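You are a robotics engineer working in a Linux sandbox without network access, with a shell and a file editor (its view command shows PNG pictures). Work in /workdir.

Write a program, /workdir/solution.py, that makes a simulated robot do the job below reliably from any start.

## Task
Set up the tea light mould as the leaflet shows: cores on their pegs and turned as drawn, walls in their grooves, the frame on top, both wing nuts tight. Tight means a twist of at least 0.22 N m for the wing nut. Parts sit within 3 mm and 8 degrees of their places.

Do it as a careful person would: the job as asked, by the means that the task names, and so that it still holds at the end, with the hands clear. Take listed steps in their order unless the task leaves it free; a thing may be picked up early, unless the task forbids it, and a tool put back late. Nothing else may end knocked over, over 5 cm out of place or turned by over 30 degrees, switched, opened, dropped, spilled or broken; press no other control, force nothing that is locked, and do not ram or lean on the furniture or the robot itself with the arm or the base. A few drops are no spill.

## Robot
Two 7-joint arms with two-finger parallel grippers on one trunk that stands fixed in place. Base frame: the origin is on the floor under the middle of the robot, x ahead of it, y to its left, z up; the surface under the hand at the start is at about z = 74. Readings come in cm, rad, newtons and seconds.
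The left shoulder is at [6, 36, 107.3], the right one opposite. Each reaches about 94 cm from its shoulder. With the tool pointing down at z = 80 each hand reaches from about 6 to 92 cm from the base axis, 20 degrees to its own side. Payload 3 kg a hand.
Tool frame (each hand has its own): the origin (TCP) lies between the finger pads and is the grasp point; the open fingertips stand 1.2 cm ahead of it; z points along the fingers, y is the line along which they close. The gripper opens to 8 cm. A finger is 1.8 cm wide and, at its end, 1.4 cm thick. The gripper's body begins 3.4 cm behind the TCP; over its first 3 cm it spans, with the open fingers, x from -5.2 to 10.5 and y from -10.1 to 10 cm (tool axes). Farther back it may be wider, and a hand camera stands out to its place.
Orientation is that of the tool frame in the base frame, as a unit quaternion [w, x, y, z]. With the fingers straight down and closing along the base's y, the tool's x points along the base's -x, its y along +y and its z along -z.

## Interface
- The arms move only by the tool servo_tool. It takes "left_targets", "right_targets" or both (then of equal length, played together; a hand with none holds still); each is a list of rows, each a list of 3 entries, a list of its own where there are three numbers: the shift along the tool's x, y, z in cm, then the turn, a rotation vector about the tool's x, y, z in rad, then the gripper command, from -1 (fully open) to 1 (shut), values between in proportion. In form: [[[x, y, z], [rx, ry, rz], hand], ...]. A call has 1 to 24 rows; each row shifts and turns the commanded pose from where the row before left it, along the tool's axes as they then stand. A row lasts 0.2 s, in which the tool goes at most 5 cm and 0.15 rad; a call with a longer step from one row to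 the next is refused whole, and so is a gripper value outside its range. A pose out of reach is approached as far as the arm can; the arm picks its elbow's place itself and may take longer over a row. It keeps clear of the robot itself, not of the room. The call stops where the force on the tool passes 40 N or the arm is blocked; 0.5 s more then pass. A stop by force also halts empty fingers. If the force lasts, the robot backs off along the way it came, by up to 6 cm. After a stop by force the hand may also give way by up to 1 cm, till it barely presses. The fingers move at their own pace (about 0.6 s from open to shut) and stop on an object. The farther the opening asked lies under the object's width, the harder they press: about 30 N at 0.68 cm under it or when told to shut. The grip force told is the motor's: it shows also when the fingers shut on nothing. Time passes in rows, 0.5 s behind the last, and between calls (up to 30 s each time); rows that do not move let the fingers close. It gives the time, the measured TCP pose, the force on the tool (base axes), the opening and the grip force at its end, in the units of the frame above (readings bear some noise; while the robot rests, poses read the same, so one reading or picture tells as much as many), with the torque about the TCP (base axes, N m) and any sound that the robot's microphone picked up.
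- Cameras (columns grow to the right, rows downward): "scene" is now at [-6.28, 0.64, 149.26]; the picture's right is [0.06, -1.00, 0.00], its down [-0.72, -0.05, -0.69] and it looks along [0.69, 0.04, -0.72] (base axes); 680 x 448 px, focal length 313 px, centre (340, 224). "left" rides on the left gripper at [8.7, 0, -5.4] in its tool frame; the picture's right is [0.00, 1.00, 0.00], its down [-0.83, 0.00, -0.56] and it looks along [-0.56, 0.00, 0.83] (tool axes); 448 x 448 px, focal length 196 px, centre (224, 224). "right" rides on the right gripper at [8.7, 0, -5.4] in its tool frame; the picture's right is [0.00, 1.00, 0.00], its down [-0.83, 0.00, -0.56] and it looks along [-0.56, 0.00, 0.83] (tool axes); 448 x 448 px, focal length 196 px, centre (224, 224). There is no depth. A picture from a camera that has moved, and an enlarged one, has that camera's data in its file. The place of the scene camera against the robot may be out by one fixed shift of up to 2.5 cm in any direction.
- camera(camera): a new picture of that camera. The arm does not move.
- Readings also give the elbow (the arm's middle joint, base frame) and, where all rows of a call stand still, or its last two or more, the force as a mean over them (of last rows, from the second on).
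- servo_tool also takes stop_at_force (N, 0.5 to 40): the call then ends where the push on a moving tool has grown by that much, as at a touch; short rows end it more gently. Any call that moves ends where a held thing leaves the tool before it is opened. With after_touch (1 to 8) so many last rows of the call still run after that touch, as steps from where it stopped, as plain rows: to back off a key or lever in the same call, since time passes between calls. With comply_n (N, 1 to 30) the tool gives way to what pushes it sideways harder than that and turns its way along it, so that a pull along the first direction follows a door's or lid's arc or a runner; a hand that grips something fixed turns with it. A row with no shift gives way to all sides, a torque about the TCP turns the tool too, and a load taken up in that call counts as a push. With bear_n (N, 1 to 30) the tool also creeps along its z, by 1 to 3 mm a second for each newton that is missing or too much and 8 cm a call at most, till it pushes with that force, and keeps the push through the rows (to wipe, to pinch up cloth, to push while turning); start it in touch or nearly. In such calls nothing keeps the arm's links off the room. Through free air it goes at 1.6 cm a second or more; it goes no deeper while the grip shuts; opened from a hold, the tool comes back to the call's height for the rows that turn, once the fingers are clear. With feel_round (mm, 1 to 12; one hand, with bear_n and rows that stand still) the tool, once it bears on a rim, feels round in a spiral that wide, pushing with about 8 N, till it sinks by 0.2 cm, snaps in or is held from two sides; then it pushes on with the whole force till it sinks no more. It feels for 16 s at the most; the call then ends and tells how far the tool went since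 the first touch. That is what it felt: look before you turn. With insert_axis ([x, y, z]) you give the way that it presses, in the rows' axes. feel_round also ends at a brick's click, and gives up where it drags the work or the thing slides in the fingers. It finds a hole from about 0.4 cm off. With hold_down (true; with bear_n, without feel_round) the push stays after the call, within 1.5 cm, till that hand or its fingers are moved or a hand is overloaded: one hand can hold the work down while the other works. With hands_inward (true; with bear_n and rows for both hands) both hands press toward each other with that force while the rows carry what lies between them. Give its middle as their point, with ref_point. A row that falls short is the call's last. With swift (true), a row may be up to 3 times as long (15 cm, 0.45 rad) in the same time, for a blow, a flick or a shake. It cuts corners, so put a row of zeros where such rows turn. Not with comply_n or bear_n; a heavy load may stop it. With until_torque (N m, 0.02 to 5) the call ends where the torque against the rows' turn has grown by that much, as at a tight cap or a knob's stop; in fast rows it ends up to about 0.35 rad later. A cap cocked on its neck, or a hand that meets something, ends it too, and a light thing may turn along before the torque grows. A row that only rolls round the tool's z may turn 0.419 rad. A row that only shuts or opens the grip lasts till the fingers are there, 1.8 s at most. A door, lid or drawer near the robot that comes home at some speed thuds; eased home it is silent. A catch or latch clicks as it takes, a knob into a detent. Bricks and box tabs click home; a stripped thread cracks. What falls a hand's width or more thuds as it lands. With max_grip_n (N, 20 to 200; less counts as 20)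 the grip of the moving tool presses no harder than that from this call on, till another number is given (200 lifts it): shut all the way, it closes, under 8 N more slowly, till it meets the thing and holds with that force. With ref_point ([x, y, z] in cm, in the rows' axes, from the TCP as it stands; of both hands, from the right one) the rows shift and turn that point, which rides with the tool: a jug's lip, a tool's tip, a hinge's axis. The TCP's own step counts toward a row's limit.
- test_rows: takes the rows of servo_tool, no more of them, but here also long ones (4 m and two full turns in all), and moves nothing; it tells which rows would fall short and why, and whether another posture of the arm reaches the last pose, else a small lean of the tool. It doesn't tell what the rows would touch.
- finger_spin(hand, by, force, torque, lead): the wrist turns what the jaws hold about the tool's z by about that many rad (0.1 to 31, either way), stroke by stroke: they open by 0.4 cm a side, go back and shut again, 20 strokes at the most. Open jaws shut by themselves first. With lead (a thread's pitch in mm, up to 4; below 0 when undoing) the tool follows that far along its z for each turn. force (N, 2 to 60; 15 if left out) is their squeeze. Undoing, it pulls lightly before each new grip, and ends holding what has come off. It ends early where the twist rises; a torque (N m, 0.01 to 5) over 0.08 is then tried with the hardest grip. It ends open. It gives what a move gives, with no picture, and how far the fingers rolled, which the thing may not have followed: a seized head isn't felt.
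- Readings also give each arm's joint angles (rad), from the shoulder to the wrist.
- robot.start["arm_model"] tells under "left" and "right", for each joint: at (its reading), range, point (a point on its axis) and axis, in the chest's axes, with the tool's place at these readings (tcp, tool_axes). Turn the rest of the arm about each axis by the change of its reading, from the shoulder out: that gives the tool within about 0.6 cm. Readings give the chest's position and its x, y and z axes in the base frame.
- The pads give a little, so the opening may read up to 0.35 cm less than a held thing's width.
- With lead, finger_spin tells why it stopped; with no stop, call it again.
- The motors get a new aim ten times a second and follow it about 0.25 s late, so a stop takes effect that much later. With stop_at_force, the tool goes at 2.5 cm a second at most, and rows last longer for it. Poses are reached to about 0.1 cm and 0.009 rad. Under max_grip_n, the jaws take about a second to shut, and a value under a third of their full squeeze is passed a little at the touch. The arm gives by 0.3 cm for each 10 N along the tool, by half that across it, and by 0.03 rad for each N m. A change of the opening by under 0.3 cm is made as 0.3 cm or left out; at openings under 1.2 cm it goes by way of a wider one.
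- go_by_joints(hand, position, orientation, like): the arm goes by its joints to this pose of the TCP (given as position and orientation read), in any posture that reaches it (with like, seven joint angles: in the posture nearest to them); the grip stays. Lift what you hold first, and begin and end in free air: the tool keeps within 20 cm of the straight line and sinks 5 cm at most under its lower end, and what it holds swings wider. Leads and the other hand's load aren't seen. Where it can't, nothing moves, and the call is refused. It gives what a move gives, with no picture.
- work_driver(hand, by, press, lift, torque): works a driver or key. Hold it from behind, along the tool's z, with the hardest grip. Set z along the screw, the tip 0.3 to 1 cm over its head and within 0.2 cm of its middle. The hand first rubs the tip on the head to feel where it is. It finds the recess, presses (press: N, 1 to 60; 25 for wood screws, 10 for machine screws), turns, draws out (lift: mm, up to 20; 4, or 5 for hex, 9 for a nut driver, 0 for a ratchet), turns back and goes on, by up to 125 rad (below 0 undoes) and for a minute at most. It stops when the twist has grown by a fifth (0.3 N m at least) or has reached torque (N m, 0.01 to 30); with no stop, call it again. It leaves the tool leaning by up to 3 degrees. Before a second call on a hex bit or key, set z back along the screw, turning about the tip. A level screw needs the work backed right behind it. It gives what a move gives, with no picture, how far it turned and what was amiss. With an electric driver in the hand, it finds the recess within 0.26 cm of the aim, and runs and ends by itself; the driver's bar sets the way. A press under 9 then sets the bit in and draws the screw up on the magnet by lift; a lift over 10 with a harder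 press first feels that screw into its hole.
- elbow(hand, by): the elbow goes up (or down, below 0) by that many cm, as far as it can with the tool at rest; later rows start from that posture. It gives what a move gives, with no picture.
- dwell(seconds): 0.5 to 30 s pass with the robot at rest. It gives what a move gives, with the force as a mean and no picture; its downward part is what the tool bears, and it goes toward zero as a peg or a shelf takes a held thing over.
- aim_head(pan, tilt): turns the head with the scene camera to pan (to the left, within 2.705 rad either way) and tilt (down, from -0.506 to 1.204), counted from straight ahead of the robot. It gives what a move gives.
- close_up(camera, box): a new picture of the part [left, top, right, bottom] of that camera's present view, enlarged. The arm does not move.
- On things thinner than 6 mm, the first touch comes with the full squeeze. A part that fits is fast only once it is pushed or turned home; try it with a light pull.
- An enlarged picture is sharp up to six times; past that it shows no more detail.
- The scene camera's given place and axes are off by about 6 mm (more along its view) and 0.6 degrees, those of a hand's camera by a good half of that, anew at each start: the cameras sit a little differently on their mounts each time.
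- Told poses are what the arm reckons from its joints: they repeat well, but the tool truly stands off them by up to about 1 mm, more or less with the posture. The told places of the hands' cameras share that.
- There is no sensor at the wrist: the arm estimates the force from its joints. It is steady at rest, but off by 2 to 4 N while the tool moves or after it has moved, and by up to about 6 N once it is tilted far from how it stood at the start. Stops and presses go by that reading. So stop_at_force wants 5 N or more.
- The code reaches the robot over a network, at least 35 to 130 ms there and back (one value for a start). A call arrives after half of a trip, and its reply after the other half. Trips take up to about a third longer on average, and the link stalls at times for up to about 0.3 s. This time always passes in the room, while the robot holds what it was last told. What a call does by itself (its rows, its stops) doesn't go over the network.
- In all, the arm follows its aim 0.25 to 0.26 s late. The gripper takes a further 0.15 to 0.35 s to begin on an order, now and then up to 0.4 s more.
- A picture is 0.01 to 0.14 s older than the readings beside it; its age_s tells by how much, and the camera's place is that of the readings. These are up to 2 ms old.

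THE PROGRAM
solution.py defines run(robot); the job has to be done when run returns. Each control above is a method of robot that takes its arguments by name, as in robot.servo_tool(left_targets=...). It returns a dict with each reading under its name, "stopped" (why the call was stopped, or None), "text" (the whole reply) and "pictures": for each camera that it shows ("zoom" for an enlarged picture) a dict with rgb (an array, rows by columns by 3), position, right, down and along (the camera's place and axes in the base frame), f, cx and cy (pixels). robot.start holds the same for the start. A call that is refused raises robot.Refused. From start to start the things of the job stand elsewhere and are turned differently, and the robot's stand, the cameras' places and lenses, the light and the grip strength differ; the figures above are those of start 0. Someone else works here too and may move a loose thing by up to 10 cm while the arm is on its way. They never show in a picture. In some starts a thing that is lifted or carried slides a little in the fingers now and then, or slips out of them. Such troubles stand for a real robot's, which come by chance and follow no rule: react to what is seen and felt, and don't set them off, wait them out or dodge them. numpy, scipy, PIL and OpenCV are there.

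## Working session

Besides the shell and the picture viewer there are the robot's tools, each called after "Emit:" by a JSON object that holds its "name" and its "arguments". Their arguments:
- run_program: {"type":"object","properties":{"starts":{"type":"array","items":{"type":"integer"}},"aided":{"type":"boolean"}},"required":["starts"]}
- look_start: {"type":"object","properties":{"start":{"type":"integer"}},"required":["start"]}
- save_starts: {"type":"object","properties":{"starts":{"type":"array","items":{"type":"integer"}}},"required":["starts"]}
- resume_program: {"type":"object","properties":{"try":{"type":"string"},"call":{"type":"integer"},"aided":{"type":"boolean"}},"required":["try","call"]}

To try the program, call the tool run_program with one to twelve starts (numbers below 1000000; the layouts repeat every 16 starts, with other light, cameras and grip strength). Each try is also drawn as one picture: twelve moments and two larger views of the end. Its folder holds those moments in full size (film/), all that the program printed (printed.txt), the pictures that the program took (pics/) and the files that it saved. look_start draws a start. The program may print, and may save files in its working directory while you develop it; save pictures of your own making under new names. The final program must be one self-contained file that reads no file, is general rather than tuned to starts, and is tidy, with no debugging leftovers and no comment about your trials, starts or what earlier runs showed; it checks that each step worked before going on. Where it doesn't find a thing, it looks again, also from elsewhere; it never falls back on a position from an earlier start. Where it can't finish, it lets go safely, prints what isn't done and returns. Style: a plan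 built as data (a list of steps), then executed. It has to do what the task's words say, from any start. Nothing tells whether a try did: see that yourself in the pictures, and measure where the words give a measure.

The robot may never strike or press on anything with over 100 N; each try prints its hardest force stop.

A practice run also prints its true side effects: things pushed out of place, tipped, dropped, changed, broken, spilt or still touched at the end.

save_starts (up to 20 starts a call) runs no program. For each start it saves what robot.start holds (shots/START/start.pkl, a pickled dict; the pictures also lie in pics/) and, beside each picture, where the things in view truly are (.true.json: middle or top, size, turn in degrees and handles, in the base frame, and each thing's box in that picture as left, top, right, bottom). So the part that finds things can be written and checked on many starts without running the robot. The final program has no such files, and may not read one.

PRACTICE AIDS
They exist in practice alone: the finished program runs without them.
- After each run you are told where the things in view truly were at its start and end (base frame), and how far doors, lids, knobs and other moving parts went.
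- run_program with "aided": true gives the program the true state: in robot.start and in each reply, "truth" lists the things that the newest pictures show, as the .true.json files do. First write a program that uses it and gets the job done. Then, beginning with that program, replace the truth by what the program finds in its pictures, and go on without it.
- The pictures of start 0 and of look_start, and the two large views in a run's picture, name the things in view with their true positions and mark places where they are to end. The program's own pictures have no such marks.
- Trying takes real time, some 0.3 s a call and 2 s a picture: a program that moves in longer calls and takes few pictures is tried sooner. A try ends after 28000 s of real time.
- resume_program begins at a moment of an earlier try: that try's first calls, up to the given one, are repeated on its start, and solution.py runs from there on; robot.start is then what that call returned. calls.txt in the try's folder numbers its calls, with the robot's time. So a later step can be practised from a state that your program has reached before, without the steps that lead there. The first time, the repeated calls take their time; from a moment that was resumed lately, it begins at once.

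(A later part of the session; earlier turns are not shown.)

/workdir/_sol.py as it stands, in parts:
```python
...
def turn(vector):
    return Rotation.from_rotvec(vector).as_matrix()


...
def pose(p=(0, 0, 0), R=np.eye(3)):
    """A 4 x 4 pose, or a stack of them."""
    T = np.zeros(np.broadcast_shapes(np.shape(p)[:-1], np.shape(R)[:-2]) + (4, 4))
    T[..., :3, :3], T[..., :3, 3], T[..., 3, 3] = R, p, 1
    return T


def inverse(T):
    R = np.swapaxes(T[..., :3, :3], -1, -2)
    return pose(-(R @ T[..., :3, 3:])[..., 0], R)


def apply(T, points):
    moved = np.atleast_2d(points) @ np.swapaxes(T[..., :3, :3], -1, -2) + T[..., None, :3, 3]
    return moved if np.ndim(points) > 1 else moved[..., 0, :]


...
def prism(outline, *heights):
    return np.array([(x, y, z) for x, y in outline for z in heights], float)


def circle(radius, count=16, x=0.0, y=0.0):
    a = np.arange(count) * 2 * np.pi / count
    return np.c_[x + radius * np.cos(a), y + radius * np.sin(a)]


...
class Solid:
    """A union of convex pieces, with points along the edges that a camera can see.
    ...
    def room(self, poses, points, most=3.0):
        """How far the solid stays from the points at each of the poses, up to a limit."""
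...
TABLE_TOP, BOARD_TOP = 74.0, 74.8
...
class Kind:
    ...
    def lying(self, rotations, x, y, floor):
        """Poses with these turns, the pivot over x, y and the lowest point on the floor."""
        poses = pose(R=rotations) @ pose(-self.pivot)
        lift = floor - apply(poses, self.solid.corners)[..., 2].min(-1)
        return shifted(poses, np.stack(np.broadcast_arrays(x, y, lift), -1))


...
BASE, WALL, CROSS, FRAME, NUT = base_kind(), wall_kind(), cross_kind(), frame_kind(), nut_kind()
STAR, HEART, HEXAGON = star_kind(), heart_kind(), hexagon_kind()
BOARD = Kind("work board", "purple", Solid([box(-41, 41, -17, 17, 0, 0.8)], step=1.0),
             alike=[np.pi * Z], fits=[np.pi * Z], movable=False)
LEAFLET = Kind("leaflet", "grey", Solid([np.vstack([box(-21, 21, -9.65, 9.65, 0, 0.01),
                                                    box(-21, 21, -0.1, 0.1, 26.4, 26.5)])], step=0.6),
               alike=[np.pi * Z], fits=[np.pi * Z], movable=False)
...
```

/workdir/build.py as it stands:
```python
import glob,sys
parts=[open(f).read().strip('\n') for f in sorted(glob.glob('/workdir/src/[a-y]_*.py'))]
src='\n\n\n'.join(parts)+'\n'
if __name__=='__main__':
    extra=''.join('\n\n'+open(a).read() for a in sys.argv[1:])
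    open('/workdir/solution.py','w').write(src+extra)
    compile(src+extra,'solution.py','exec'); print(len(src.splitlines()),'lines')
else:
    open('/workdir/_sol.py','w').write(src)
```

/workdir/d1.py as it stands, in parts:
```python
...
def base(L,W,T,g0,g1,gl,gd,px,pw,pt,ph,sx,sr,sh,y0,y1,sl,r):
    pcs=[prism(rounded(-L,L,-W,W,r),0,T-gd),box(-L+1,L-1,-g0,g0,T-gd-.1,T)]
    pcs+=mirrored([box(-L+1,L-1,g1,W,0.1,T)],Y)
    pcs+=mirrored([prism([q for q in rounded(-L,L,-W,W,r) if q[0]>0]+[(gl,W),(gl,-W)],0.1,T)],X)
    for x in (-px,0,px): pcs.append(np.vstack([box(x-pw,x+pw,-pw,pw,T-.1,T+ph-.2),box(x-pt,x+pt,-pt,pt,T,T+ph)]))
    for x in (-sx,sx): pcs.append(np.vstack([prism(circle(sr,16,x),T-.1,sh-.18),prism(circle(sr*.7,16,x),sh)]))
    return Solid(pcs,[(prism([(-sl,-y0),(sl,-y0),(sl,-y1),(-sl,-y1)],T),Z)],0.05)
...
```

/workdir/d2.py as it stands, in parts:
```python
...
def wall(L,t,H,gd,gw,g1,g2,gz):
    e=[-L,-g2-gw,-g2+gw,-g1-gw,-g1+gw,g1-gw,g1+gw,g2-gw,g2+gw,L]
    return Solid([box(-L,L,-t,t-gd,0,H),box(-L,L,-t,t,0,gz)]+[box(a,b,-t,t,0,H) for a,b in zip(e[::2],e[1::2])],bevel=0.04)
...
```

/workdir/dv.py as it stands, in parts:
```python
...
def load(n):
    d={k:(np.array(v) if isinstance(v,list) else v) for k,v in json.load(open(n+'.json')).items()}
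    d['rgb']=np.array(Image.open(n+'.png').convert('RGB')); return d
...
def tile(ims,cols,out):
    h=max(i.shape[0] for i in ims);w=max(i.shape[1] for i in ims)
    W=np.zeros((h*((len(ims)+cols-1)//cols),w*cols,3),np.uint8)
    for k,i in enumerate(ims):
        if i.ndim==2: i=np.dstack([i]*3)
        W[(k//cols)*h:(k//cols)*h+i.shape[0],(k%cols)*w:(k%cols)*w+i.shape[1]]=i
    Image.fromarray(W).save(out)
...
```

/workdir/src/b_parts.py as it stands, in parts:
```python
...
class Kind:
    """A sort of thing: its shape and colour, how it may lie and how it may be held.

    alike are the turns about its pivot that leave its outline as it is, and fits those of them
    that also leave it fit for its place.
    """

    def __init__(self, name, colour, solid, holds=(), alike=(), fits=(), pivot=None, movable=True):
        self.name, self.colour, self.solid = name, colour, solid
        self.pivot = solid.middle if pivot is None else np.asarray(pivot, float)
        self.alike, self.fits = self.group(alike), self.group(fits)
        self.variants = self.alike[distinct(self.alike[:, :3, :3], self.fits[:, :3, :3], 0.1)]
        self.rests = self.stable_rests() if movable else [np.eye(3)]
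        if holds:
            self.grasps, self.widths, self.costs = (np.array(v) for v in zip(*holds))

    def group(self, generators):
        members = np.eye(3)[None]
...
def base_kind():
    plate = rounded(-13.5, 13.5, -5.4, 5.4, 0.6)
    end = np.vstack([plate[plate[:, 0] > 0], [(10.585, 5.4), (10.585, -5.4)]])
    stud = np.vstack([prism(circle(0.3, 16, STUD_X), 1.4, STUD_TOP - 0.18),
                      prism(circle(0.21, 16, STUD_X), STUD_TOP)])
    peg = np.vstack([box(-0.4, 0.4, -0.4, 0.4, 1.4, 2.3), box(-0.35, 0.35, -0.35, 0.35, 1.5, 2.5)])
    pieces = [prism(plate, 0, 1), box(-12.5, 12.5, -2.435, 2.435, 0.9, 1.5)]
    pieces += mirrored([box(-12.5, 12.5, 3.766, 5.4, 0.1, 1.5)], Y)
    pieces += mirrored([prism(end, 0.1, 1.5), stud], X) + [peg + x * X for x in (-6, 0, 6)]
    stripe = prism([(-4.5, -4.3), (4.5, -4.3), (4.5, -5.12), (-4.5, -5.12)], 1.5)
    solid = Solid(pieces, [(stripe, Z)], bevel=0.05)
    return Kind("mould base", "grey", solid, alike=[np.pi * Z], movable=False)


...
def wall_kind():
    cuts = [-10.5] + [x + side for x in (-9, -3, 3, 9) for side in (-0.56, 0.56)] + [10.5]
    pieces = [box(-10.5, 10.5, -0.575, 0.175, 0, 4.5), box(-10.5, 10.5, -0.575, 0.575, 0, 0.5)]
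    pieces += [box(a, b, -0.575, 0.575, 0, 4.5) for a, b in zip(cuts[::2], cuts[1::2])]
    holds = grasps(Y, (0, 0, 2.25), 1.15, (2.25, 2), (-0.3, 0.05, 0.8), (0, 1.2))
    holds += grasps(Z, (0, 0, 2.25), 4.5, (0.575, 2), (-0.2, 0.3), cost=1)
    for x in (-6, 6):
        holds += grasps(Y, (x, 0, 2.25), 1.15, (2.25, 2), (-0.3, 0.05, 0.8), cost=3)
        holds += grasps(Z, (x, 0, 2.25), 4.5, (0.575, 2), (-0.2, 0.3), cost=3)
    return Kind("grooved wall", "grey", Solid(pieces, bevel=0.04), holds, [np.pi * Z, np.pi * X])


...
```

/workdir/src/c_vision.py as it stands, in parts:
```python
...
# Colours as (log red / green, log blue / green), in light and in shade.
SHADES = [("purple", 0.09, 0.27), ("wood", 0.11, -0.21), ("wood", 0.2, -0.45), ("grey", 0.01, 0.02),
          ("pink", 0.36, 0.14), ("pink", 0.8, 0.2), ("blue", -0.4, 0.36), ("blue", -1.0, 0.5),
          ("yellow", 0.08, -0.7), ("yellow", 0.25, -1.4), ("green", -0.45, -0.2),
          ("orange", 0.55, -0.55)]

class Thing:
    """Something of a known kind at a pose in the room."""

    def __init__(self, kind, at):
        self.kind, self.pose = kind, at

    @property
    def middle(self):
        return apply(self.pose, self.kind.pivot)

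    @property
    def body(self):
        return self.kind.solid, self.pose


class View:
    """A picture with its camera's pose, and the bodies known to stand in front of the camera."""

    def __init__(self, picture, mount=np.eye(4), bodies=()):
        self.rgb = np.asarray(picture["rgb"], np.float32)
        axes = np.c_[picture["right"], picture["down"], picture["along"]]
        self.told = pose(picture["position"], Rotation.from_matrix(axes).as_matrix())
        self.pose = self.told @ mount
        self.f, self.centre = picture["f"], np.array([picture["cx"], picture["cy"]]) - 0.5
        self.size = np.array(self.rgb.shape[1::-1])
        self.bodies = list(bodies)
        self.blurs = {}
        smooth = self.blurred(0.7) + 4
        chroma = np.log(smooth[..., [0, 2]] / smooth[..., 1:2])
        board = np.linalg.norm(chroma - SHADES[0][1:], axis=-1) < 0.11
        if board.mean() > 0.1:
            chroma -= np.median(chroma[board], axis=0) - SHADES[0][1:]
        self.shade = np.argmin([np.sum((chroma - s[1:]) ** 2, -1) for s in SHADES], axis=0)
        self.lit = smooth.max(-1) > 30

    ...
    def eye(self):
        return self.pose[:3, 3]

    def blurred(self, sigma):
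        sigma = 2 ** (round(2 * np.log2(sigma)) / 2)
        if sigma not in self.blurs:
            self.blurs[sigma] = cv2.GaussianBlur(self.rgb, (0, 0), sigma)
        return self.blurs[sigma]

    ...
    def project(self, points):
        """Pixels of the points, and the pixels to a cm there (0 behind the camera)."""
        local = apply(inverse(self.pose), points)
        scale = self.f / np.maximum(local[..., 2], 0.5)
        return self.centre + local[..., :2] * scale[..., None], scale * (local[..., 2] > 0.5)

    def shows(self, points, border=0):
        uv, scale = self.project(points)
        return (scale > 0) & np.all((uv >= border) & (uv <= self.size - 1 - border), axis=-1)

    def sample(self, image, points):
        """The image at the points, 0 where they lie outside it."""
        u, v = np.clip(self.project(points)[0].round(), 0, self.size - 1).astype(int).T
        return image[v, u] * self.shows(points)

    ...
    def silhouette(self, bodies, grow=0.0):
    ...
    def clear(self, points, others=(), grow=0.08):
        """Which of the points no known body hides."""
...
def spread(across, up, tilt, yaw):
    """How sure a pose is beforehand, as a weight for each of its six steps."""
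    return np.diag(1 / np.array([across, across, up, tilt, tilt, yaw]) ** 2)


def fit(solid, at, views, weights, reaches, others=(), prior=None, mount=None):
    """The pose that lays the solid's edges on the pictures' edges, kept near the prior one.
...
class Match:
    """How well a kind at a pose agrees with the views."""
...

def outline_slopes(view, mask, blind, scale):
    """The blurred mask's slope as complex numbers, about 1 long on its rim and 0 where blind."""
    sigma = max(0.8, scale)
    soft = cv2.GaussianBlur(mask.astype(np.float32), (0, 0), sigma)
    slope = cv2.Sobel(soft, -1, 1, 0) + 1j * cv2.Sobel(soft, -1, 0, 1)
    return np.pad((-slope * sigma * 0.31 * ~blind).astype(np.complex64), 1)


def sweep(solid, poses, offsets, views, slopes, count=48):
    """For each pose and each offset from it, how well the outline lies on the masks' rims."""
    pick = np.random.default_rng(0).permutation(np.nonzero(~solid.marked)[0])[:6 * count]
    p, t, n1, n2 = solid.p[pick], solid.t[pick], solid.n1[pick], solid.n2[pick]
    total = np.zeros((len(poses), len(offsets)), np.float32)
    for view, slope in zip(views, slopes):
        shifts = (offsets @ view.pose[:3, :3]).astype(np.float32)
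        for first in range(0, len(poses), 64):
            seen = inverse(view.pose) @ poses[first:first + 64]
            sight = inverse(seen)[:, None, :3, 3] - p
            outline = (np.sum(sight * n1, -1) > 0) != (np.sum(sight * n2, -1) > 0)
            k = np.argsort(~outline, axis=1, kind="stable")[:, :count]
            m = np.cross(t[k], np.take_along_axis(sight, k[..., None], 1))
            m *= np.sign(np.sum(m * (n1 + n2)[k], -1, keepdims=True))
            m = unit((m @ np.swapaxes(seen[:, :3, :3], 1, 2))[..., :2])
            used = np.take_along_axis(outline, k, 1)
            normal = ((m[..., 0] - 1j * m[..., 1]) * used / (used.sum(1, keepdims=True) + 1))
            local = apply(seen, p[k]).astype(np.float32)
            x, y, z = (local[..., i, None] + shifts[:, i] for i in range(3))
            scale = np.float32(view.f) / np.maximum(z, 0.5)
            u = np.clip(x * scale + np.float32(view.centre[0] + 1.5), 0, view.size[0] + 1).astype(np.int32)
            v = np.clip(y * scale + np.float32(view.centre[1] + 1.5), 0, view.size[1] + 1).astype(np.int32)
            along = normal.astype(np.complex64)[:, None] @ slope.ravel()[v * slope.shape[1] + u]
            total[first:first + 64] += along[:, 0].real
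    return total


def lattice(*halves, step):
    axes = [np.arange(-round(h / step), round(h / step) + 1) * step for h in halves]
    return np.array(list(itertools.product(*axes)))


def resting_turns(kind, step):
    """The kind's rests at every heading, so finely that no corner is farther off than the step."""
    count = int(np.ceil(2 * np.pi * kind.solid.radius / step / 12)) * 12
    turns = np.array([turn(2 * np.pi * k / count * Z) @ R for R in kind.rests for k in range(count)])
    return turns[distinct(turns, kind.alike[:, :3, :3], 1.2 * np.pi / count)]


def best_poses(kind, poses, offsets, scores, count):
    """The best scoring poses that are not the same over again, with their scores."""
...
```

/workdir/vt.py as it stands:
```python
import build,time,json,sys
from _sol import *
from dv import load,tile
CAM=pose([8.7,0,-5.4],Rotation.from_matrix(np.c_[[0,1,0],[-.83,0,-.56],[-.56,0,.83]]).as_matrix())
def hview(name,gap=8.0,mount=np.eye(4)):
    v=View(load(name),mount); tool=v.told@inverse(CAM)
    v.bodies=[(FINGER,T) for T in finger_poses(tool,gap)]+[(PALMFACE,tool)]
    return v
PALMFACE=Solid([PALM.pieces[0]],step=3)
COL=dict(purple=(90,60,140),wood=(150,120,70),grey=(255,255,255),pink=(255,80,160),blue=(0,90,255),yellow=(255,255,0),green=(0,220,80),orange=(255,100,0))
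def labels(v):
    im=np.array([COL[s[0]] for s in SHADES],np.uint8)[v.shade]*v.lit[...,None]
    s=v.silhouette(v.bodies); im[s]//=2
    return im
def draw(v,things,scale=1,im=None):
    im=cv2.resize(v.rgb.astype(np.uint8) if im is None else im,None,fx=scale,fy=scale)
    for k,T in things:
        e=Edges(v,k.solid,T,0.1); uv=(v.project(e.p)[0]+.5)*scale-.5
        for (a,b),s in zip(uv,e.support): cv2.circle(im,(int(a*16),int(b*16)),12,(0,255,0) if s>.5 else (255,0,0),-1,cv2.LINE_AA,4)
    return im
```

View /workdir/pics/a.png

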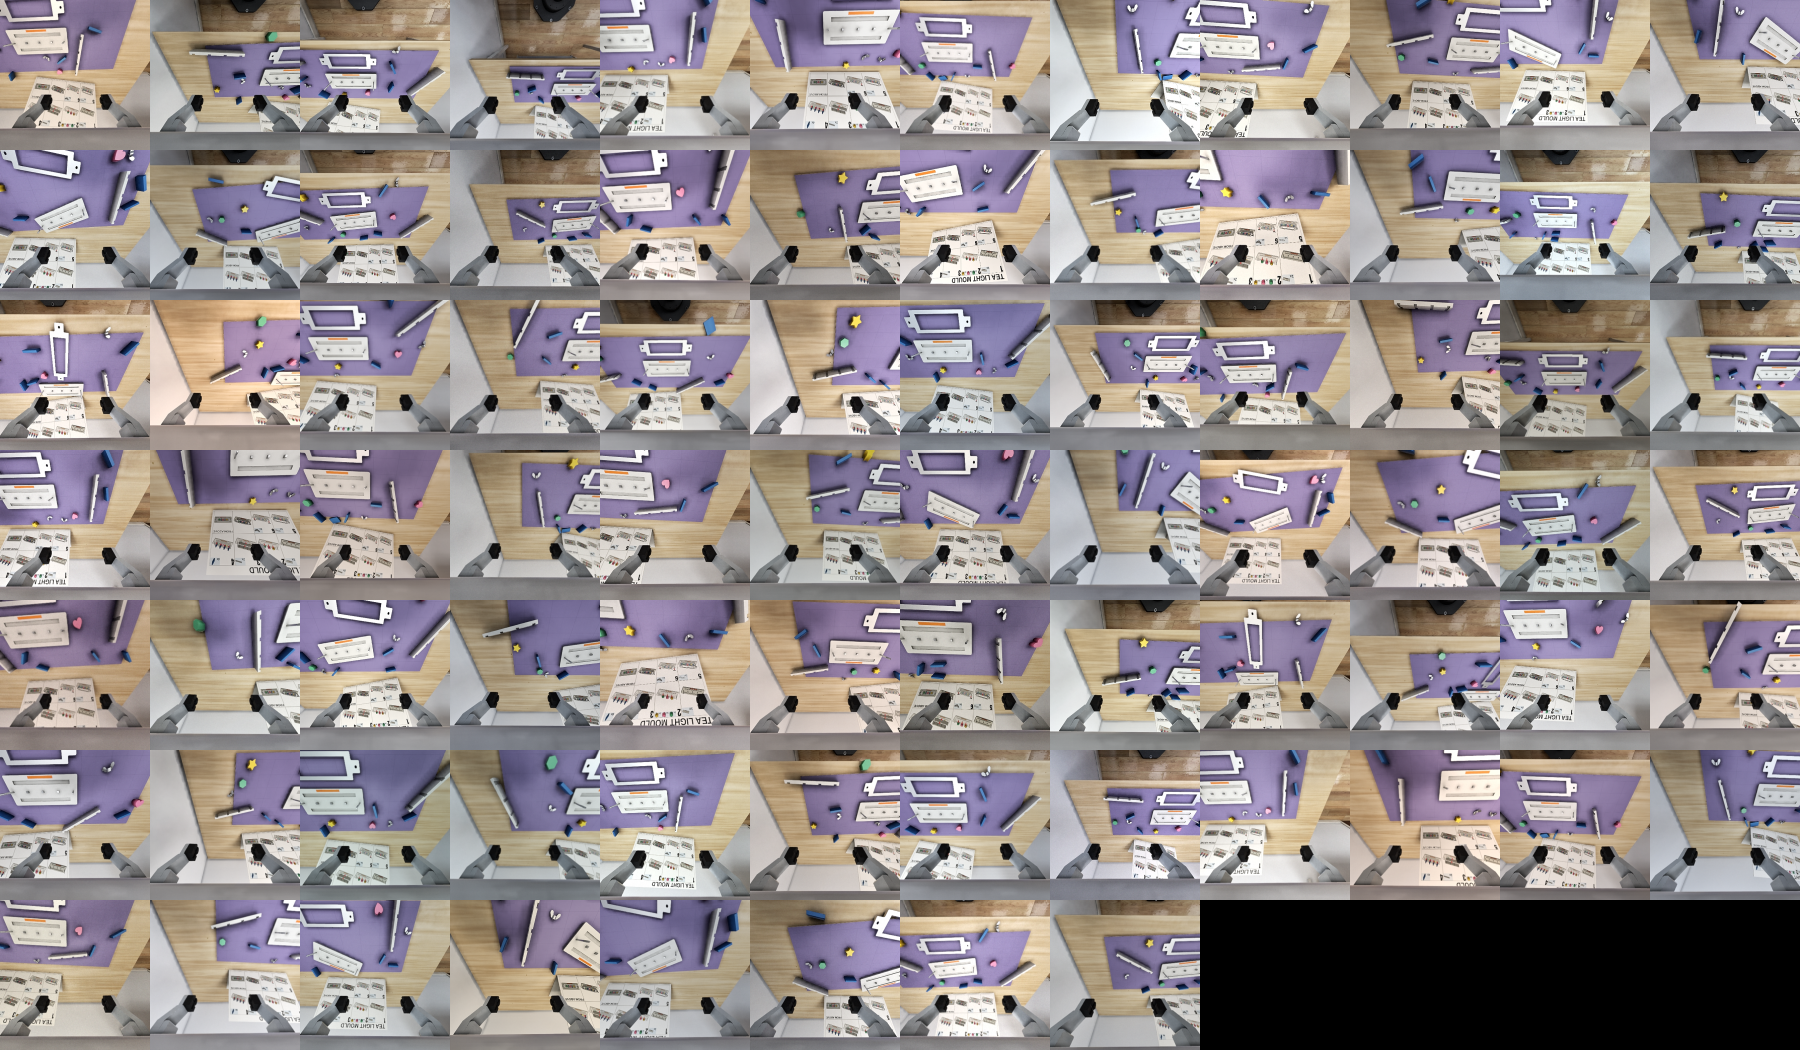

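```bash
cd /workdir && python3 - <<'E'
s=open('src/c_vision.py').read()
s=s.replace('''SHADES = [("purple", 0.09, 0.27), ("wood", 0.11, -0.21), ("wood", 0.2, -0.45), ("grey", 0.01, 0.02),
''','''SHADES = [("purple", 0.1, 0.29), ("wood", 0.11, -0.2), ("grey", 0.01, 0.02), ("wood", 0.2, -0.45),
''').replace('''class Thing:
''','''def chroma(rgb):
    return np.log((rgb[..., [0, 2]] + 4) / (rgb[..., 1:2] + 4))


def colour_cast(picture):
    """The shift of a camera's colours that shows most of the board, the table and grey at once."""
    seen = chroma(cv2.GaussianBlur(np.asarray(picture["rgb"], np.float32), (0, 0), 1)).reshape(-1, 2)
    shifts, score = np.linspace(-0.305, 0.305, 62), 0
    for (_, a, b), width in zip(SHADES, (2, 3, 5)):
        counts = np.histogram2d(*seen.T, bins=(shifts + a, shifts + b))[0]
        score = score + np.log(cv2.GaussianBlur(counts, (0, 0), width) + 1)
    return shifts[list(np.unravel_index(score.argmax(), score.shape))] + 0.005


class Thing:
''').replace("def __init__(self, picture, mount=np.eye(4), bodies=()):","def __init__(self, picture, cast, mount=np.eye(4), bodies=()):")
a=s.index("        smooth = self.blurred(0.7) + 4"); b=s.index("    @property\n    def eye")
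s=s[:a]+'''        smooth = self.blurred(0.7)
        colours = chroma(smooth) - np.float32(cast)
        self.shade = np.argmin([np.sum((colours - np.float32(s[1:])) ** 2, -1) for s in SHADES], axis=0)
        self.shade[smooth.min(-1) > 240] = [s[0] for s in SHADES].index("grey")
        self.lit = smooth.max(-1) > 25

'''+s[b:]
a=s.index("def outline_slopes"); b=s.index("def sweep")
s=s[:a]+'''def outline_slopes(view, colour, others, near, step):
    """The slope of the colour's blurred mask as complex numbers, about 1 long on its rim."""
    mask = cv2.morphologyEx(view.mask(colour).astype(np.float32), cv2.MORPH_OPEN, np.ones((3, 3)))
    sigma = np.clip(0.7 * step * view.project(near)[1], 0.8, 20)
    soft = cv2.GaussianBlur(mask, (0, 0), sigma)
    slope = cv2.Sobel(soft, -1, 1, 0) + 1j * cv2.Sobel(soft, -1, 0, 1)
    blind = view.silhouette(view.bodies + list(others), grow=0.5 * step + 0.1)
    return np.pad((-slope * sigma * 0.31 * ~blind).astype(np.complex64), 1)


'''+s[b:]
open('src/c_vision.py','w').write(s)
s=open('vt.py').read()
s=s.replace("def hview(name,gap=8.0,mount=np.eye(4)):\n    v=View(load(name),mount)","def hview(name,gap=8.0,mount=np.eye(4),cast=None):\n    p=load(name); v=View(p,colour_cast(p) if cast is None else cast,mount)")
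open('vt.py','w').write(s)
E
cat > src/d_world.py <<'E'
# ---------------------------------------------------------------- what stands where


def settled(kind, at, views, others, reaches, loose=False):
    """The match of the best variant of a pose, after fitting it to the views."""
    weights = spread(2, 2, 1, 1) if loose else spread(2, 0.1, 0.01, 1)
    at = fit(kind.solid, at, views, weights, reaches, others)
    return max((Match(kind, at @ v, views, others) for v in kind.variants), key=lambda m: m.evidence)


class World:
    """The board, the leaflet, the side wall, the mould's base and the parts, as last seen."""

    def __init__(self):
        self.board = self.leaflet = self.base = None
        self.wall_y = -np.inf
        self.loose, self.placed = [], []

    def things(self, but=()):
        known = [self.leaflet, self.base] + self.placed + self.loose
        return [t for t in known if t is not None and t not in but]

    def bodies(self, but=()):
        return [t.body for t in self.things(but)]

    def points(self, but=()):
        return np.vstack([apply(at, solid.skin) for solid, at in self.bodies(but)])

    def inset(self, points):
        """How far within the board's rim the points lie, seen from above."""
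        local = apply(inverse(self.board.pose), points)
        return (BOARD.solid.high[:2] - np.abs(local[..., :2])).min(-1)

    def floor(self, points, grow=0.0):
        return np.where(self.inset(points) > -grow, BOARD_TOP, TABLE_TOP)

    def headroom(self, points):
        """How far the points stay from the table, the board and the side wall."""
        board = np.maximum(points[..., 2] - BOARD_TOP, -self.inset(points))
        return np.minimum(np.minimum(board, points[..., 2] - TABLE_TOP), points[..., 1] - self.wall_y)

    def find_board(self, views):
        spots = lattice(45, 70, 0, step=1.0) + (60, 0, BOARD_TOP)
        purple = sum(v.sample(v.mask("purple"), spots).astype(int) for v in views)
        purple = (purple > 0.5 * sum(v.shows(spots).astype(int) for v in views)).reshape(91, 141)
        _, labels, sizes, _ = cv2.connectedComponentsWithStats(purple.astype(np.uint8))
        if len(sizes) < 2 or sizes[1:, 4].max() < 600:
            return False
        spots = spots[labels.ravel() == 1 + sizes[1:, 4].argmax(), :2]
        (x, y), (a, b), angle = cv2.minAreaRect(spots.astype(np.float32))
        heading = (np.radians(angle + 90 * (a < b)) % np.pi) - np.pi
        at = pose((x, y, TABLE_TOP), turn(heading * Z))
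        self.board = Thing(BOARD, fit(BOARD.solid, at, views, spread(3, 0.01, 0.001, 0.1), (2, 1, 0.6)))
        return True

    def find_side_wall(self, views):
        """The table ends at a wall on the right, where its wood gives way to grey."""
        y = np.arange(self.board.middle[1] - 42, -100, -0.5)
        wood, seen = 0, 0
        for x in self.board.middle[0] + np.arange(-12, 13, 4):
            line = np.c_[np.full(len(y), x), y, np.full(len(y), TABLE_TOP)]
            for view in views:
                shown = view.shows(line) & view.clear(line)
                seen, wood = seen + shown, wood + (shown & view.sample(view.mask("wood"), line))
        self.wall_y = y[np.argmax(np.cumsum(wood - 0.5 * seen))] + 1.0

    def find_leaflet(self, views):
        turns = turn(np.outer(np.radians(np.arange(-40, 41, 4)), Z)) @ self.board.pose[:3, :3]
        behind = apply(self.board.pose, (0, 36, 0))
        slopes = [outline_slopes(v, "grey", self.bodies([self.leaflet]), behind, 1.2) for v in views]
        poses, offsets = LEAFLET.lying(turns, *behind[:2], TABLE_TOP), lattice(14, 30, 0, step=1.0)
        scores = sweep(LEAFLET.solid, poses, offsets, views, slopes, count=120)
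        self.leaflet = Thing(LEAFLET, best_poses(LEAFLET, poses, offsets, scores, 1)[0][0])

    def scan(self, kind, count, views, margin=12):
        """Up to so many things of the kind that wide views show and that are not yet known."""
        others = self.bodies()
        step = 0.4 if kind is NUT else 0.5
        slopes = [outline_slopes(v, kind.colour, others, self.board.middle, step) for v in views]
        spots = apply(self.board.pose, lattice(41 + margin, 17 + margin, 0, step=0.7) + 1.5 * Z)
        spots = spots[spots[:, 1] > self.wall_y + 2]
        rims = sum(v.sample(np.abs(s[1:-1, 1:-1]) > 0.4, spots).astype(int) for v, s in zip(views, slopes))
        seen = sum(v.shows(spots).astype(int) for v in views)
        tiles = np.unique(np.round(spots[rims > 0.4 * seen, :2] / 6), axis=0) * 6
        turns, offsets, found = resting_turns(kind, 1.3 * step), lattice(3, 3, 0, step=step), []
        for x, y in tiles:
            here = np.array([x, y, BOARD_TOP])
            showing = [(v, s) for v, s in zip(views, slopes) if v.shows(here, -30)]
            for floor in {float(self.floor(here, grow)) for grow in (-3, 3)} if showing else ():
                poses = kind.lying(turns, x, y, floor)
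                scores = sweep(kind.solid, poses, offsets, *zip(*showing), count=32)
                found += best_poses(kind, poses, offsets, scores / (len(showing) + 0.5), 1)
        things = []
        for at, score in sorted(found, key=lambda f: -f[1]):
            if score > 0.12 and len(things) < count and self.vacant(kind, at, things):
                match = settled(kind, at, views, others, (0.6, 0.45, 0.3))
                if match.colour > 0.3:
                    things.append(Thing(kind, match.pose))
                    things[-1].score = score, match.edges, match.colour
        return things

    def vacant(self, kind, at, more):
        """Whether a thing of the kind could lie there beside those known."""
        pivot = apply(at, kind.pivot)
        skins = [self.points()] if self.things() else []
        skins += [apply(t.pose, t.kind.solid.skin) for t in more]
        twins = [t for t in self.things() + more if t.kind is kind and np.linalg.norm(t.middle - pivot) < 1.8]
        return not twins and not (skins and kind.solid.room(at[None], np.vstack(skins))[0] < -0.4)
E
cat > t_survey.py <<'E'
from vt import *
NAMES={k.name:k for k in (BASE,WALL,CROSS,FRAME,NUT,STAR,HEART,HEXAGON,BOARD)}; NAMES['mould leaflet']=LEAFLET
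ims=[]
for s in map(int,sys.argv[1:]):
    t0=time.time()
    V=[hview(f'survey/{s}/{n}') for n in('left0','left1','right0','right1')]
    p=load(f'survey/{s}/scene'); S=View(p,colour_cast(p))
    W=World(); W.find_board([S]); b0=W.board.middle; W.find_board(V); W.find_side_wall(V[2:])
    W.base=W.scan(BASE,1,V,margin=0)[0]; W.find_leaflet(V+[S])
    for k,n in((STAR,1),(HEART,1),(HEXAGON,1),(CROSS,4),(FRAME,1),(WALL,2),(NUT,2)): W.loose+=W.scan(k,n,V)
    out=[]
    for t in json.load(open(f'survey/{s}/truth.json')):
        k=NAMES[t['name']]; c=[x for x in W.things()+[W.board] if x.kind is k]
        if not c: out.append(k.name[:4]+' MISSING'); continue
        x=min(c,key=lambda x:np.linalg.norm(apply(x.pose,k.solid.middle)-t['centre'])); d=np.linalg.norm(apply(x.pose,k.solid.middle)-t['centre'])
        dy=(np.degrees(np.arctan2(x.pose[1,0],x.pose[0,0]))-t['yaw']+180)%360-180
        sc=getattr(x,'score',(1,1,1))
        if d>0.7 or sc[0]<.3 or (k in(BASE,WALL,LEAFLET) and abs(dy)>3): out.append('%s d%.1f y%.0f t%d (%.2f %.2f %.2f)'%(k.name[:4],d,dy,t['tilt'],*sc))
    print(s,'%.0fs'%(time.time()-t0),'b0 err',(b0-W.board.middle).round(1)[:2],'wall %.1f'%(W.wall_y-W.board.middle[1]),out,flush=True)
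    ims+=[draw(v,[(t.kind,t.pose) for t in W.things()+[W.board]]) for v in (V[1],V[3])]
tile(ims[:12],4,'pics/a.png')
E
python3 t_survey.py 0 1 2 3 4 5 6 7 8 9 10 11 12 13 14 15
```

```text
0 8s b0 err [-0.1  1.5] wall -65.5 ['moul d24.1 y82 t0 (0.16 0.39 0.35)', 'star d1.1 y143 t0 (0.41 0.65 0.48)', 'hear d0.8 y1 t0 (0.50 0.70 0.71)', 'groo d0.3 y180 t0 (0.35 0.65 0.67)', 'groo d48.2 y150 t0 (0.26 0.50 0.81)', 'cros d0.8 y0 t0 (0.54 0.86 0.96)', 'cros d0.9 y-2 t0 (0.43 0.66 0.79)', 'clam d52.6 y124 t0 (0.21 0.53 0.71)', 'wing d0.7 y175 t90 (0.36 0.67 0.72)', 'leaf d1.1 y-0 t0 (1.00 1.00 1.00)']
1 8s b0 err [-1.1  0.2] wall -62.0 ['moul d0.6 y0 t0 (0.22 0.82 0.89)', 'hexa d0.9 y-60 t0 (0.60 0.79 0.93)', 'groo d0.6 y180 t0 (0.33 0.74 0.78)', 'groo d0.7 y180 t0 (0.36 0.87 0.97)', 'wing d1.0 y15 t90 (0.46 0.60 0.84)']
2 9s b0 err [-1.5 -0.6] wall -62.5 ['moul d11.3 y-178 t0 (0.15 0.30 0.55)', 'groo d0.3 y179 t0 (0.38 0.82 0.68)', 'groo d0.2 y179 t0 (0.59 0.83 0.92)', 'cros d1.0 y-1 t0 (0.45 0.77 0.77)', 'leaf d1.1 y-0 t0 (1.00 1.00 1.00)']
3 9s b0 err [1.2 2.1] wall -59.5 ['moul d0.5 y0 t0 (0.20 0.64 0.81)', 'groo d0.6 y-180 t0 (0.40 0.82 0.87)', 'groo d0.3 y180 t0 (0.47 0.89 0.95)', 'leaf d0.8 y3 t0 (1.00 1.00 1.00)']
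4 9s b0 err [-0.1  1.9] wall -60.0 ['moul d0.8 y0 t0 (0.21 0.58 0.87)', 'star d1.1 y-143 t0 (0.31 0.85 0.71)', 'hear d1.0 y-117 t0 (0.52 0.68 0.85)', 'groo d0.9 y-0 t0 (0.41 0.83 0.85)', 'cros d0.9 y-178 t0 (0.38 0.56 0.79)', 'cros d0.7 y-179 t0 (0.52 0.68 0.79)', 'clam d0.9 y-180 t0 (0.32 0.67 0.74)', 'leaf d0.8 y-1 t0 (1.00 1.00 1.00)']
5 10s b0 err [ 0.9 -3.8] wall -61.5 ['moul d13.6 y-180 t0 (0.18 0.52 0.35)', 'groo d41.5 y122 t0 (0.22 0.51 0.98)', 'groo d1.0 y180 t0 (0.44 0.81 0.84)', 'clam d42.8 y-124 t0 (0.17 0.44 0.52)', 'leaf d2.4 y-0 t0 (1.00 1.00 1.00)']
6 7s b0 err [ 1.5 -0.1] wall -65.0 ['moul d13.0 y179 t0 (0.17 0.46 0.32)', 'groo d0.4 y180 t0 (0.36 0.91 0.74)', 'groo d0.4 y179 t0 (0.36 0.72 0.81)', 'clam d19.8 y179 t0 (0.19 0.35 0.44)', 'wing d8.7 y-45 t90 (0.36 0.67 0.74)', 'leaf d0.7 y1 t0 (1.00 1.00 1.00)']
7 8s b0 err [0.3 0.7] wall -61.5 ['moul d0.4 y0 t0 (0.22 0.68 0.85)', 'hear d1.0 y-1 t0 (0.42 0.69 0.86)', 'hexa d0.9 y-119 t0 (0.44 0.72 0.65)', 'groo d0.2 y179 t0 (0.42 0.67 0.88)', 'groo d8.4 y180 t0 (0.39 0.60 0.61)', 'wing d0.4 y-157 t90 (0.28 0.68 0.67)']
8 9s b0 err [-1.1  0.1] wall -65.0 ['moul d13.8 y179 t0 (0.20 0.39 0.57)', 'hexa d0.7 y130 t0 (0.62 0.79 0.93)', 'groo d40.9 y-4 t0 (0.37 0.53 0.60)', 'cros d0.8 y-0 t0 (0.45 0.86 0.75)', 'wing d25.8 y-54 t90 (0.36 0.48 0.96)', 'leaf d0.9 y2 t0 (1.00 1.00 1.00)']
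9 9s b0 err [1.2 1.8] wall -59.0 ['moul d3.0 y13 t0 (0.16 0.35 0.69)', 'groo d61.5 y166 t0 (0.44 0.87 0.91)', 'groo d0.5 y-180 t0 (0.44 0.87 0.91)']
10 10s b0 err [1.3 3.1] wall -63.0 ['moul d0.2 y0 t0 (0.23 0.65 0.83)', 'groo d0.3 y180 t0 (0.46 0.88 0.95)', 'groo d8.3 y180 t0 (0.40 0.67 0.57)', 'leaf d1.2 y-2 t0 (1.00 1.00 1.00)']
11 9s b0 err [2.7 1.5] wall -59.0 ['moul d0.7 y0 t0 (0.21 0.85 0.91)', 'star d0.7 y71 t0 (0.42 0.80 0.58)', 'groo d0.3 y-177 t0 (0.30 0.61 0.72)', 'cros d0.8 y179 t0 (0.42 0.67 0.70)', 'cros d0.8 y-180 t0 (0.51 0.72 0.74)', 'wing d0.8 y174 t117 (0.39 0.71 0.76)']
12 8s b0 err [ 2.1 -1. ] wall -62.5 ['moul d0.6 y-0 t0 (0.26 0.80 0.94)', 'star d1.1 y-104 t0 (0.40 0.69 0.44)', 'hear d1.0 y126 t0 (0.58 0.65 0.95)', 'hexa d0.8 y-135 t33 (0.58 0.79 0.94)', 'groo d54.2 y14 t0 (0.50 0.82 0.91)', 'groo d0.6 y-180 t0 (0.50 0.82 0.91)', 'leaf d0.9 y-0 t0 (1.00 1.00 1.00)']
13 8s b0 err [0.7 0.1] wall -62.0 ['moul d19.9 y165 t0 (0.21 0.44 0.40)', 'star d1.3 y-140 t0 (0.40 0.72 0.60)', 'groo d74.1 y132 t0 (0.32 0.47 0.75)', 'clam d34.3 y-115 t0 (0.24 0.54 0.59)', 'wing d0.9 y-170 t90 (0.50 0.67 0.89)', 'leaf d0.8 y-1 t0 (1.00 1.00 1.00)']
14 8s b0 err [-1.3  2.2] wall -60.0 ['moul d14.5 y-179 t0 (0.18 0.49 0.53)', 'hear d0.7 y-116 t0 (0.53 0.64 0.90)', 'groo d1.0 y-179 t0 (0.49 0.83 0.86)', 'groo d0.4 y-179 t0 (0.54 0.90 0.85)', 'cros d9.1 y-87 t0 (0.59 0.89 0.95)', 'wing d0.8 y11 t89 (0.36 0.68 0.80)', 'leaf d1.7 y-1 t0 (1.00 1.00 1.00)']
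15 9s b0 err [0.9 0.9] wall -61.0 ['moul d0.3 y-0 t0 (0.21 0.78 0.91)', 'star d1.4 y146 t0 (0.38 0.68 0.62)', 'groo d0.4 y180 t0 (0.32 0.77 0.72)', 'groo d3.3 y-0 t0 (0.42 0.68 0.87)', 'wing d1.1 y-11 t91 (0.46 0.64 0.83)']
```

```bash
cd /workdir && python3 - <<'E'
s=open('src/b_parts.py').read()
s=s.replace('''    that also leave it fit for its place.
    """

    def __init__(self, name, colour, solid, holds=(), alike=(), fits=(), pivot=None, movable=True):
        self.name, self.colour, self.solid = name, colour, solid
''','''    that also leave it fit for its place. plain is its shape without what is sunk or slender.
    """

    def __init__(self, name, colour, solid, holds=(), alike=(), fits=(), pivot=None, plain=None,
                 movable=True):
        self.name, self.colour, self.solid = name, colour, solid
        self.plain = solid if plain is None else Solid([plain])
''').replace('''solid, alike=[np.pi * Z], movable=False)''','''solid, alike=[np.pi * Z], plain=prism(plate, 0, 1.5), movable=False)''').replace('''    return Kind("grooved wall", "grey", Solid(pieces, bevel=0.04), holds, [np.pi * Z, np.pi * X])''','''    return Kind("grooved wall", "grey", Solid(pieces, bevel=0.04), holds, [np.pi * Z, np.pi * X],
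                plain=np.vstack(pieces))''')
open('src/b_parts.py','w').write(s)
s=open('src/d_world.py').read()
s=s.replace("sweep(kind.solid, poses, offsets, *zip(*showing), count=32)","sweep(kind.plain, poses, offsets, *zip(*showing), count=32)").replace("scores / (len(showing) + 0.5), 1)","scores, 1)").replace("score > 0.12","score > 0.4")
s=s.replace('''def settled(kind, at, views, others, reaches, loose=False):
    """The match of the best variant of a pose, after fitting it to the views."""
    weights = spread(2, 2, 1, 1) if loose else spread(2, 0.1, 0.01, 1)
    at = fit(kind.solid, at, views, weights, reaches, others)
    return max((Match(kind, at @ v, views, others) for v in kind.variants), key=lambda m: m.evidence)
''','''def best_variant(kind, at, views, others):
    """The match of that one of the poses with this outline whose details the views bear out."""
    return max((Match(kind, at @ v, views, others) for v in kind.variants), key=lambda m: m.evidence)
''').replace('''                match = settled(kind, at, views, others, (0.6, 0.45, 0.3))
''','''                at = fit(kind.plain, at, views, spread(1, 0.1, 0.01, 1), (0.6, 0.45, 0.3), others)
                match = Match(kind, at, views, others)
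''')
open('src/d_world.py','w').write(s)
s=open('t_survey.py').read()
s=s.replace("W.base=W.scan(BASE,1,V,margin=0)[0]; ","""W.base=W.scan(BASE,1,V,margin=0)[0]
    W.base.pose=best_variant(BASE,W.base.pose,V,()).pose
    tb=[t for t in json.load(open(f'survey/{s}/truth.json')) if t['name']=='mould base'][0]
    if np.linalg.norm(W.base.middle-tb['centre'])<2:
        W.base.pose[:2,3]=tb['centre'][:2]; W.base.pose[2,3]=74.8
        for vs in(V[:2],V[2:]): fit(BASE.solid,W.base.pose,vs,spread(.01,.01,.001,.01),(.8,.6,.4,.3,.2),mount=np.eye(4))
    """).replace("sc[0]<.3 or (k in(BASE,WALL,LEAFLET)","sc[0]<.8 or (k in(BASE,LEAFLET)")
open('t_survey.py','w').write(s)
E
python3 t_survey.py 0 1 2 3 4 5 6 7 8 9 10 11 12 13 14 15
```

```text
0 9s b0 err [-0.1  1.5] wall -65.5 ['moul d0.0 y9 t0 (0.76 0.39 0.66)', 'groo d0.9 y180 t0 (1.41 0.64 0.73)', 'cros d0.8 y179 t0 (1.79 0.64 0.60)', 'cros d0.9 y-3 t0 (1.86 0.61 0.81)', 'leaf d1.1 y-0 t0 (1.00 1.00 1.00)']
1 8s b0 err [-1.1  0.2] wall -62.0 []
2 8s b0 err [-1.5 -0.6] wall -62.5 ['moul d0.0 y3 t0 (1.46 0.44 0.80)', 'groo d0.8 y-0 t0 (1.51 0.82 0.84)', 'wing d51.5 y-3 t117 (1.26 0.75 0.97)']
3 9s b0 err [1.2 2.1] wall -59.5 ['leaf d1.3 y-1 t0 (1.00 1.00 1.00)']
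4 10s b0 err [-0.1  1.9] wall -60.0 ['star d0.7 y-144 t0 (1.10 0.81 0.70)', 'groo d2.3 y180 t0 (1.39 0.67 0.71)', 'leaf d1.5 y-1 t0 (1.00 1.00 1.00)']
5 9s b0 err [ 0.9 -3.8] wall -61.5 ['moul d11.6 y2 t0 (1.13 0.40 0.55)', 'cros d1.1 y-174 t0 (0.68 0.51 0.56)', 'leaf d2.4 y-0 t0 (1.00 1.00 1.00)']
6 7s b0 err [ 1.5 -0.1] wall -65.0 ['moul d11.5 y180 t0 (1.21 0.41 0.55)', 'leaf d0.7 y1 t0 (1.00 1.00 1.00)']
7 8s b0 err [0.3 0.7] wall -61.5 []
8 9s b0 err [-1.1  0.1] wall -65.0 ['moul d11.6 y0 t0 (1.20 0.42 0.58)', 'hear MISSING', 'hexa d0.7 y132 t0 (1.55 0.80 0.91)', 'cros d0.8 y-0 t0 (1.56 0.86 0.75)', 'wing d48.6 y138 t90 (2.37 0.69 0.88)', 'leaf d0.9 y2 t0 (1.00 1.00 1.00)']
9 8s b0 err [1.2 1.8] wall -59.0 ['hear d0.7 y-1 t0 (1.90 0.75 0.96)', 'leaf d0.9 y-2 t0 (1.00 1.00 1.00)']
10 8s b0 err [1.3 3.1] wall -63.0 []
11 8s b0 err [2.7 1.5] wall -59.0 []
12 7s b0 err [ 2.1 -1. ] wall -62.5 ['leaf d0.9 y-0 t0 (1.00 1.00 1.00)']
13 10s b0 err [0.7 0.1] wall -62.0 ['moul d12.1 y-179 t0 (1.07 0.42 0.58)', 'groo d0.8 y180 t0 (1.31 0.68 0.80)', 'groo d2.8 y-180 t0 (1.31 0.62 0.65)', 'cros d11.1 y163 t0 (2.01 0.75 0.78)', 'wing d37.8 y-104 t90 (1.34 0.37 0.98)', 'wing d0.8 y-170 t90 (1.74 0.68 0.90)', 'leaf d0.8 y-1 t0 (1.00 1.00 1.00)']
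14 8s b0 err [-1.3  2.2] wall -60.0 ['moul d13.7 y1 t0 (1.02 0.29 0.45)', 'hear d0.7 y-117 t0 (1.86 0.64 0.89)', 'groo d0.9 y1 t0 (1.37 0.73 0.82)', 'groo d1.5 y-179 t0 (1.69 0.71 0.84)', 'wing d0.8 y11 t89 (1.64 0.68 0.80)', 'leaf d1.7 y-1 t0 (1.00 1.00 1.00)']
15 8s b0 err [0.9 0.9] wall -61.0 []
```

```bash
cd /workdir && python3 - <<'E'
s=open('src/d_world.py').read()
s=s.replace('''        tiles = np.unique(np.round(spots[rims > 0.4 * seen, :2] / 6), axis=0) * 6
''','''        inward = circle(min(kind.solid.high[:2]), 8)[:, None]
        tiles = np.unique(np.round((spots[rims > 0.4 * seen, :2] + inward).reshape(-1, 2) / 6), axis=0) * 6
''')
open('src/d_world.py','w').write(s)
E
python3 t_survey.py 0 2 4 5 6 8 13 14
```

```text
0 11s b0 err [-0.1  1.5] wall -65.5 ['star d1.1 y142 t0 (1.49 0.66 0.51)', 'hear d0.9 y-140 t0 (2.38 0.67 0.77)', 'hexa d0.7 y157 t0 (1.42 0.71 0.65)', 'cros d0.9 y0 t0 (2.00 0.76 0.80)', 'cros d0.8 y180 t0 (1.58 0.73 0.68)']
2 10s b0 err [-1.5 -0.6] wall -62.5 ['groo d0.8 y-0 t0 (1.51 0.82 0.84)', 'leaf d1.1 y-0 t0 (1.00 1.00 1.00)']
4 13s b0 err [-0.1  1.9] wall -60.0 ['star d0.7 y-144 t0 (1.10 0.81 0.70)', 'groo d2.3 y180 t0 (1.39 0.67 0.71)', 'leaf d1.5 y-1 t0 (1.00 1.00 1.00)']
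5 14s b0 err [ 0.9 -3.8] wall -61.5 ['groo d0.9 y-0 t0 (1.51 0.79 0.83)', 'leaf d2.4 y-0 t0 (1.00 1.00 1.00)']
6 11s b0 err [ 1.5 -0.1] wall -65.0 ['leaf d0.7 y1 t0 (1.00 1.00 1.00)']
8 12s b0 err [-1.1  0.1] wall -65.0 ['leaf d0.9 y2 t0 (1.00 1.00 1.00)']
13 13s b0 err [0.7 0.1] wall -62.0 ['groo d3.4 y-180 t0 (1.32 0.56 0.62)', 'leaf d0.8 y-1 t0 (1.00 1.00 1.00)']
14 11s b0 err [-1.3  2.2] wall -60.0 ['hear d0.8 y-113 t0 (2.01 0.66 0.88)', 'groo d1.5 y-179 t0 (1.61 0.70 0.83)', 'leaf d1.7 y-1 t0 (1.00 1.00 1.00)']
```

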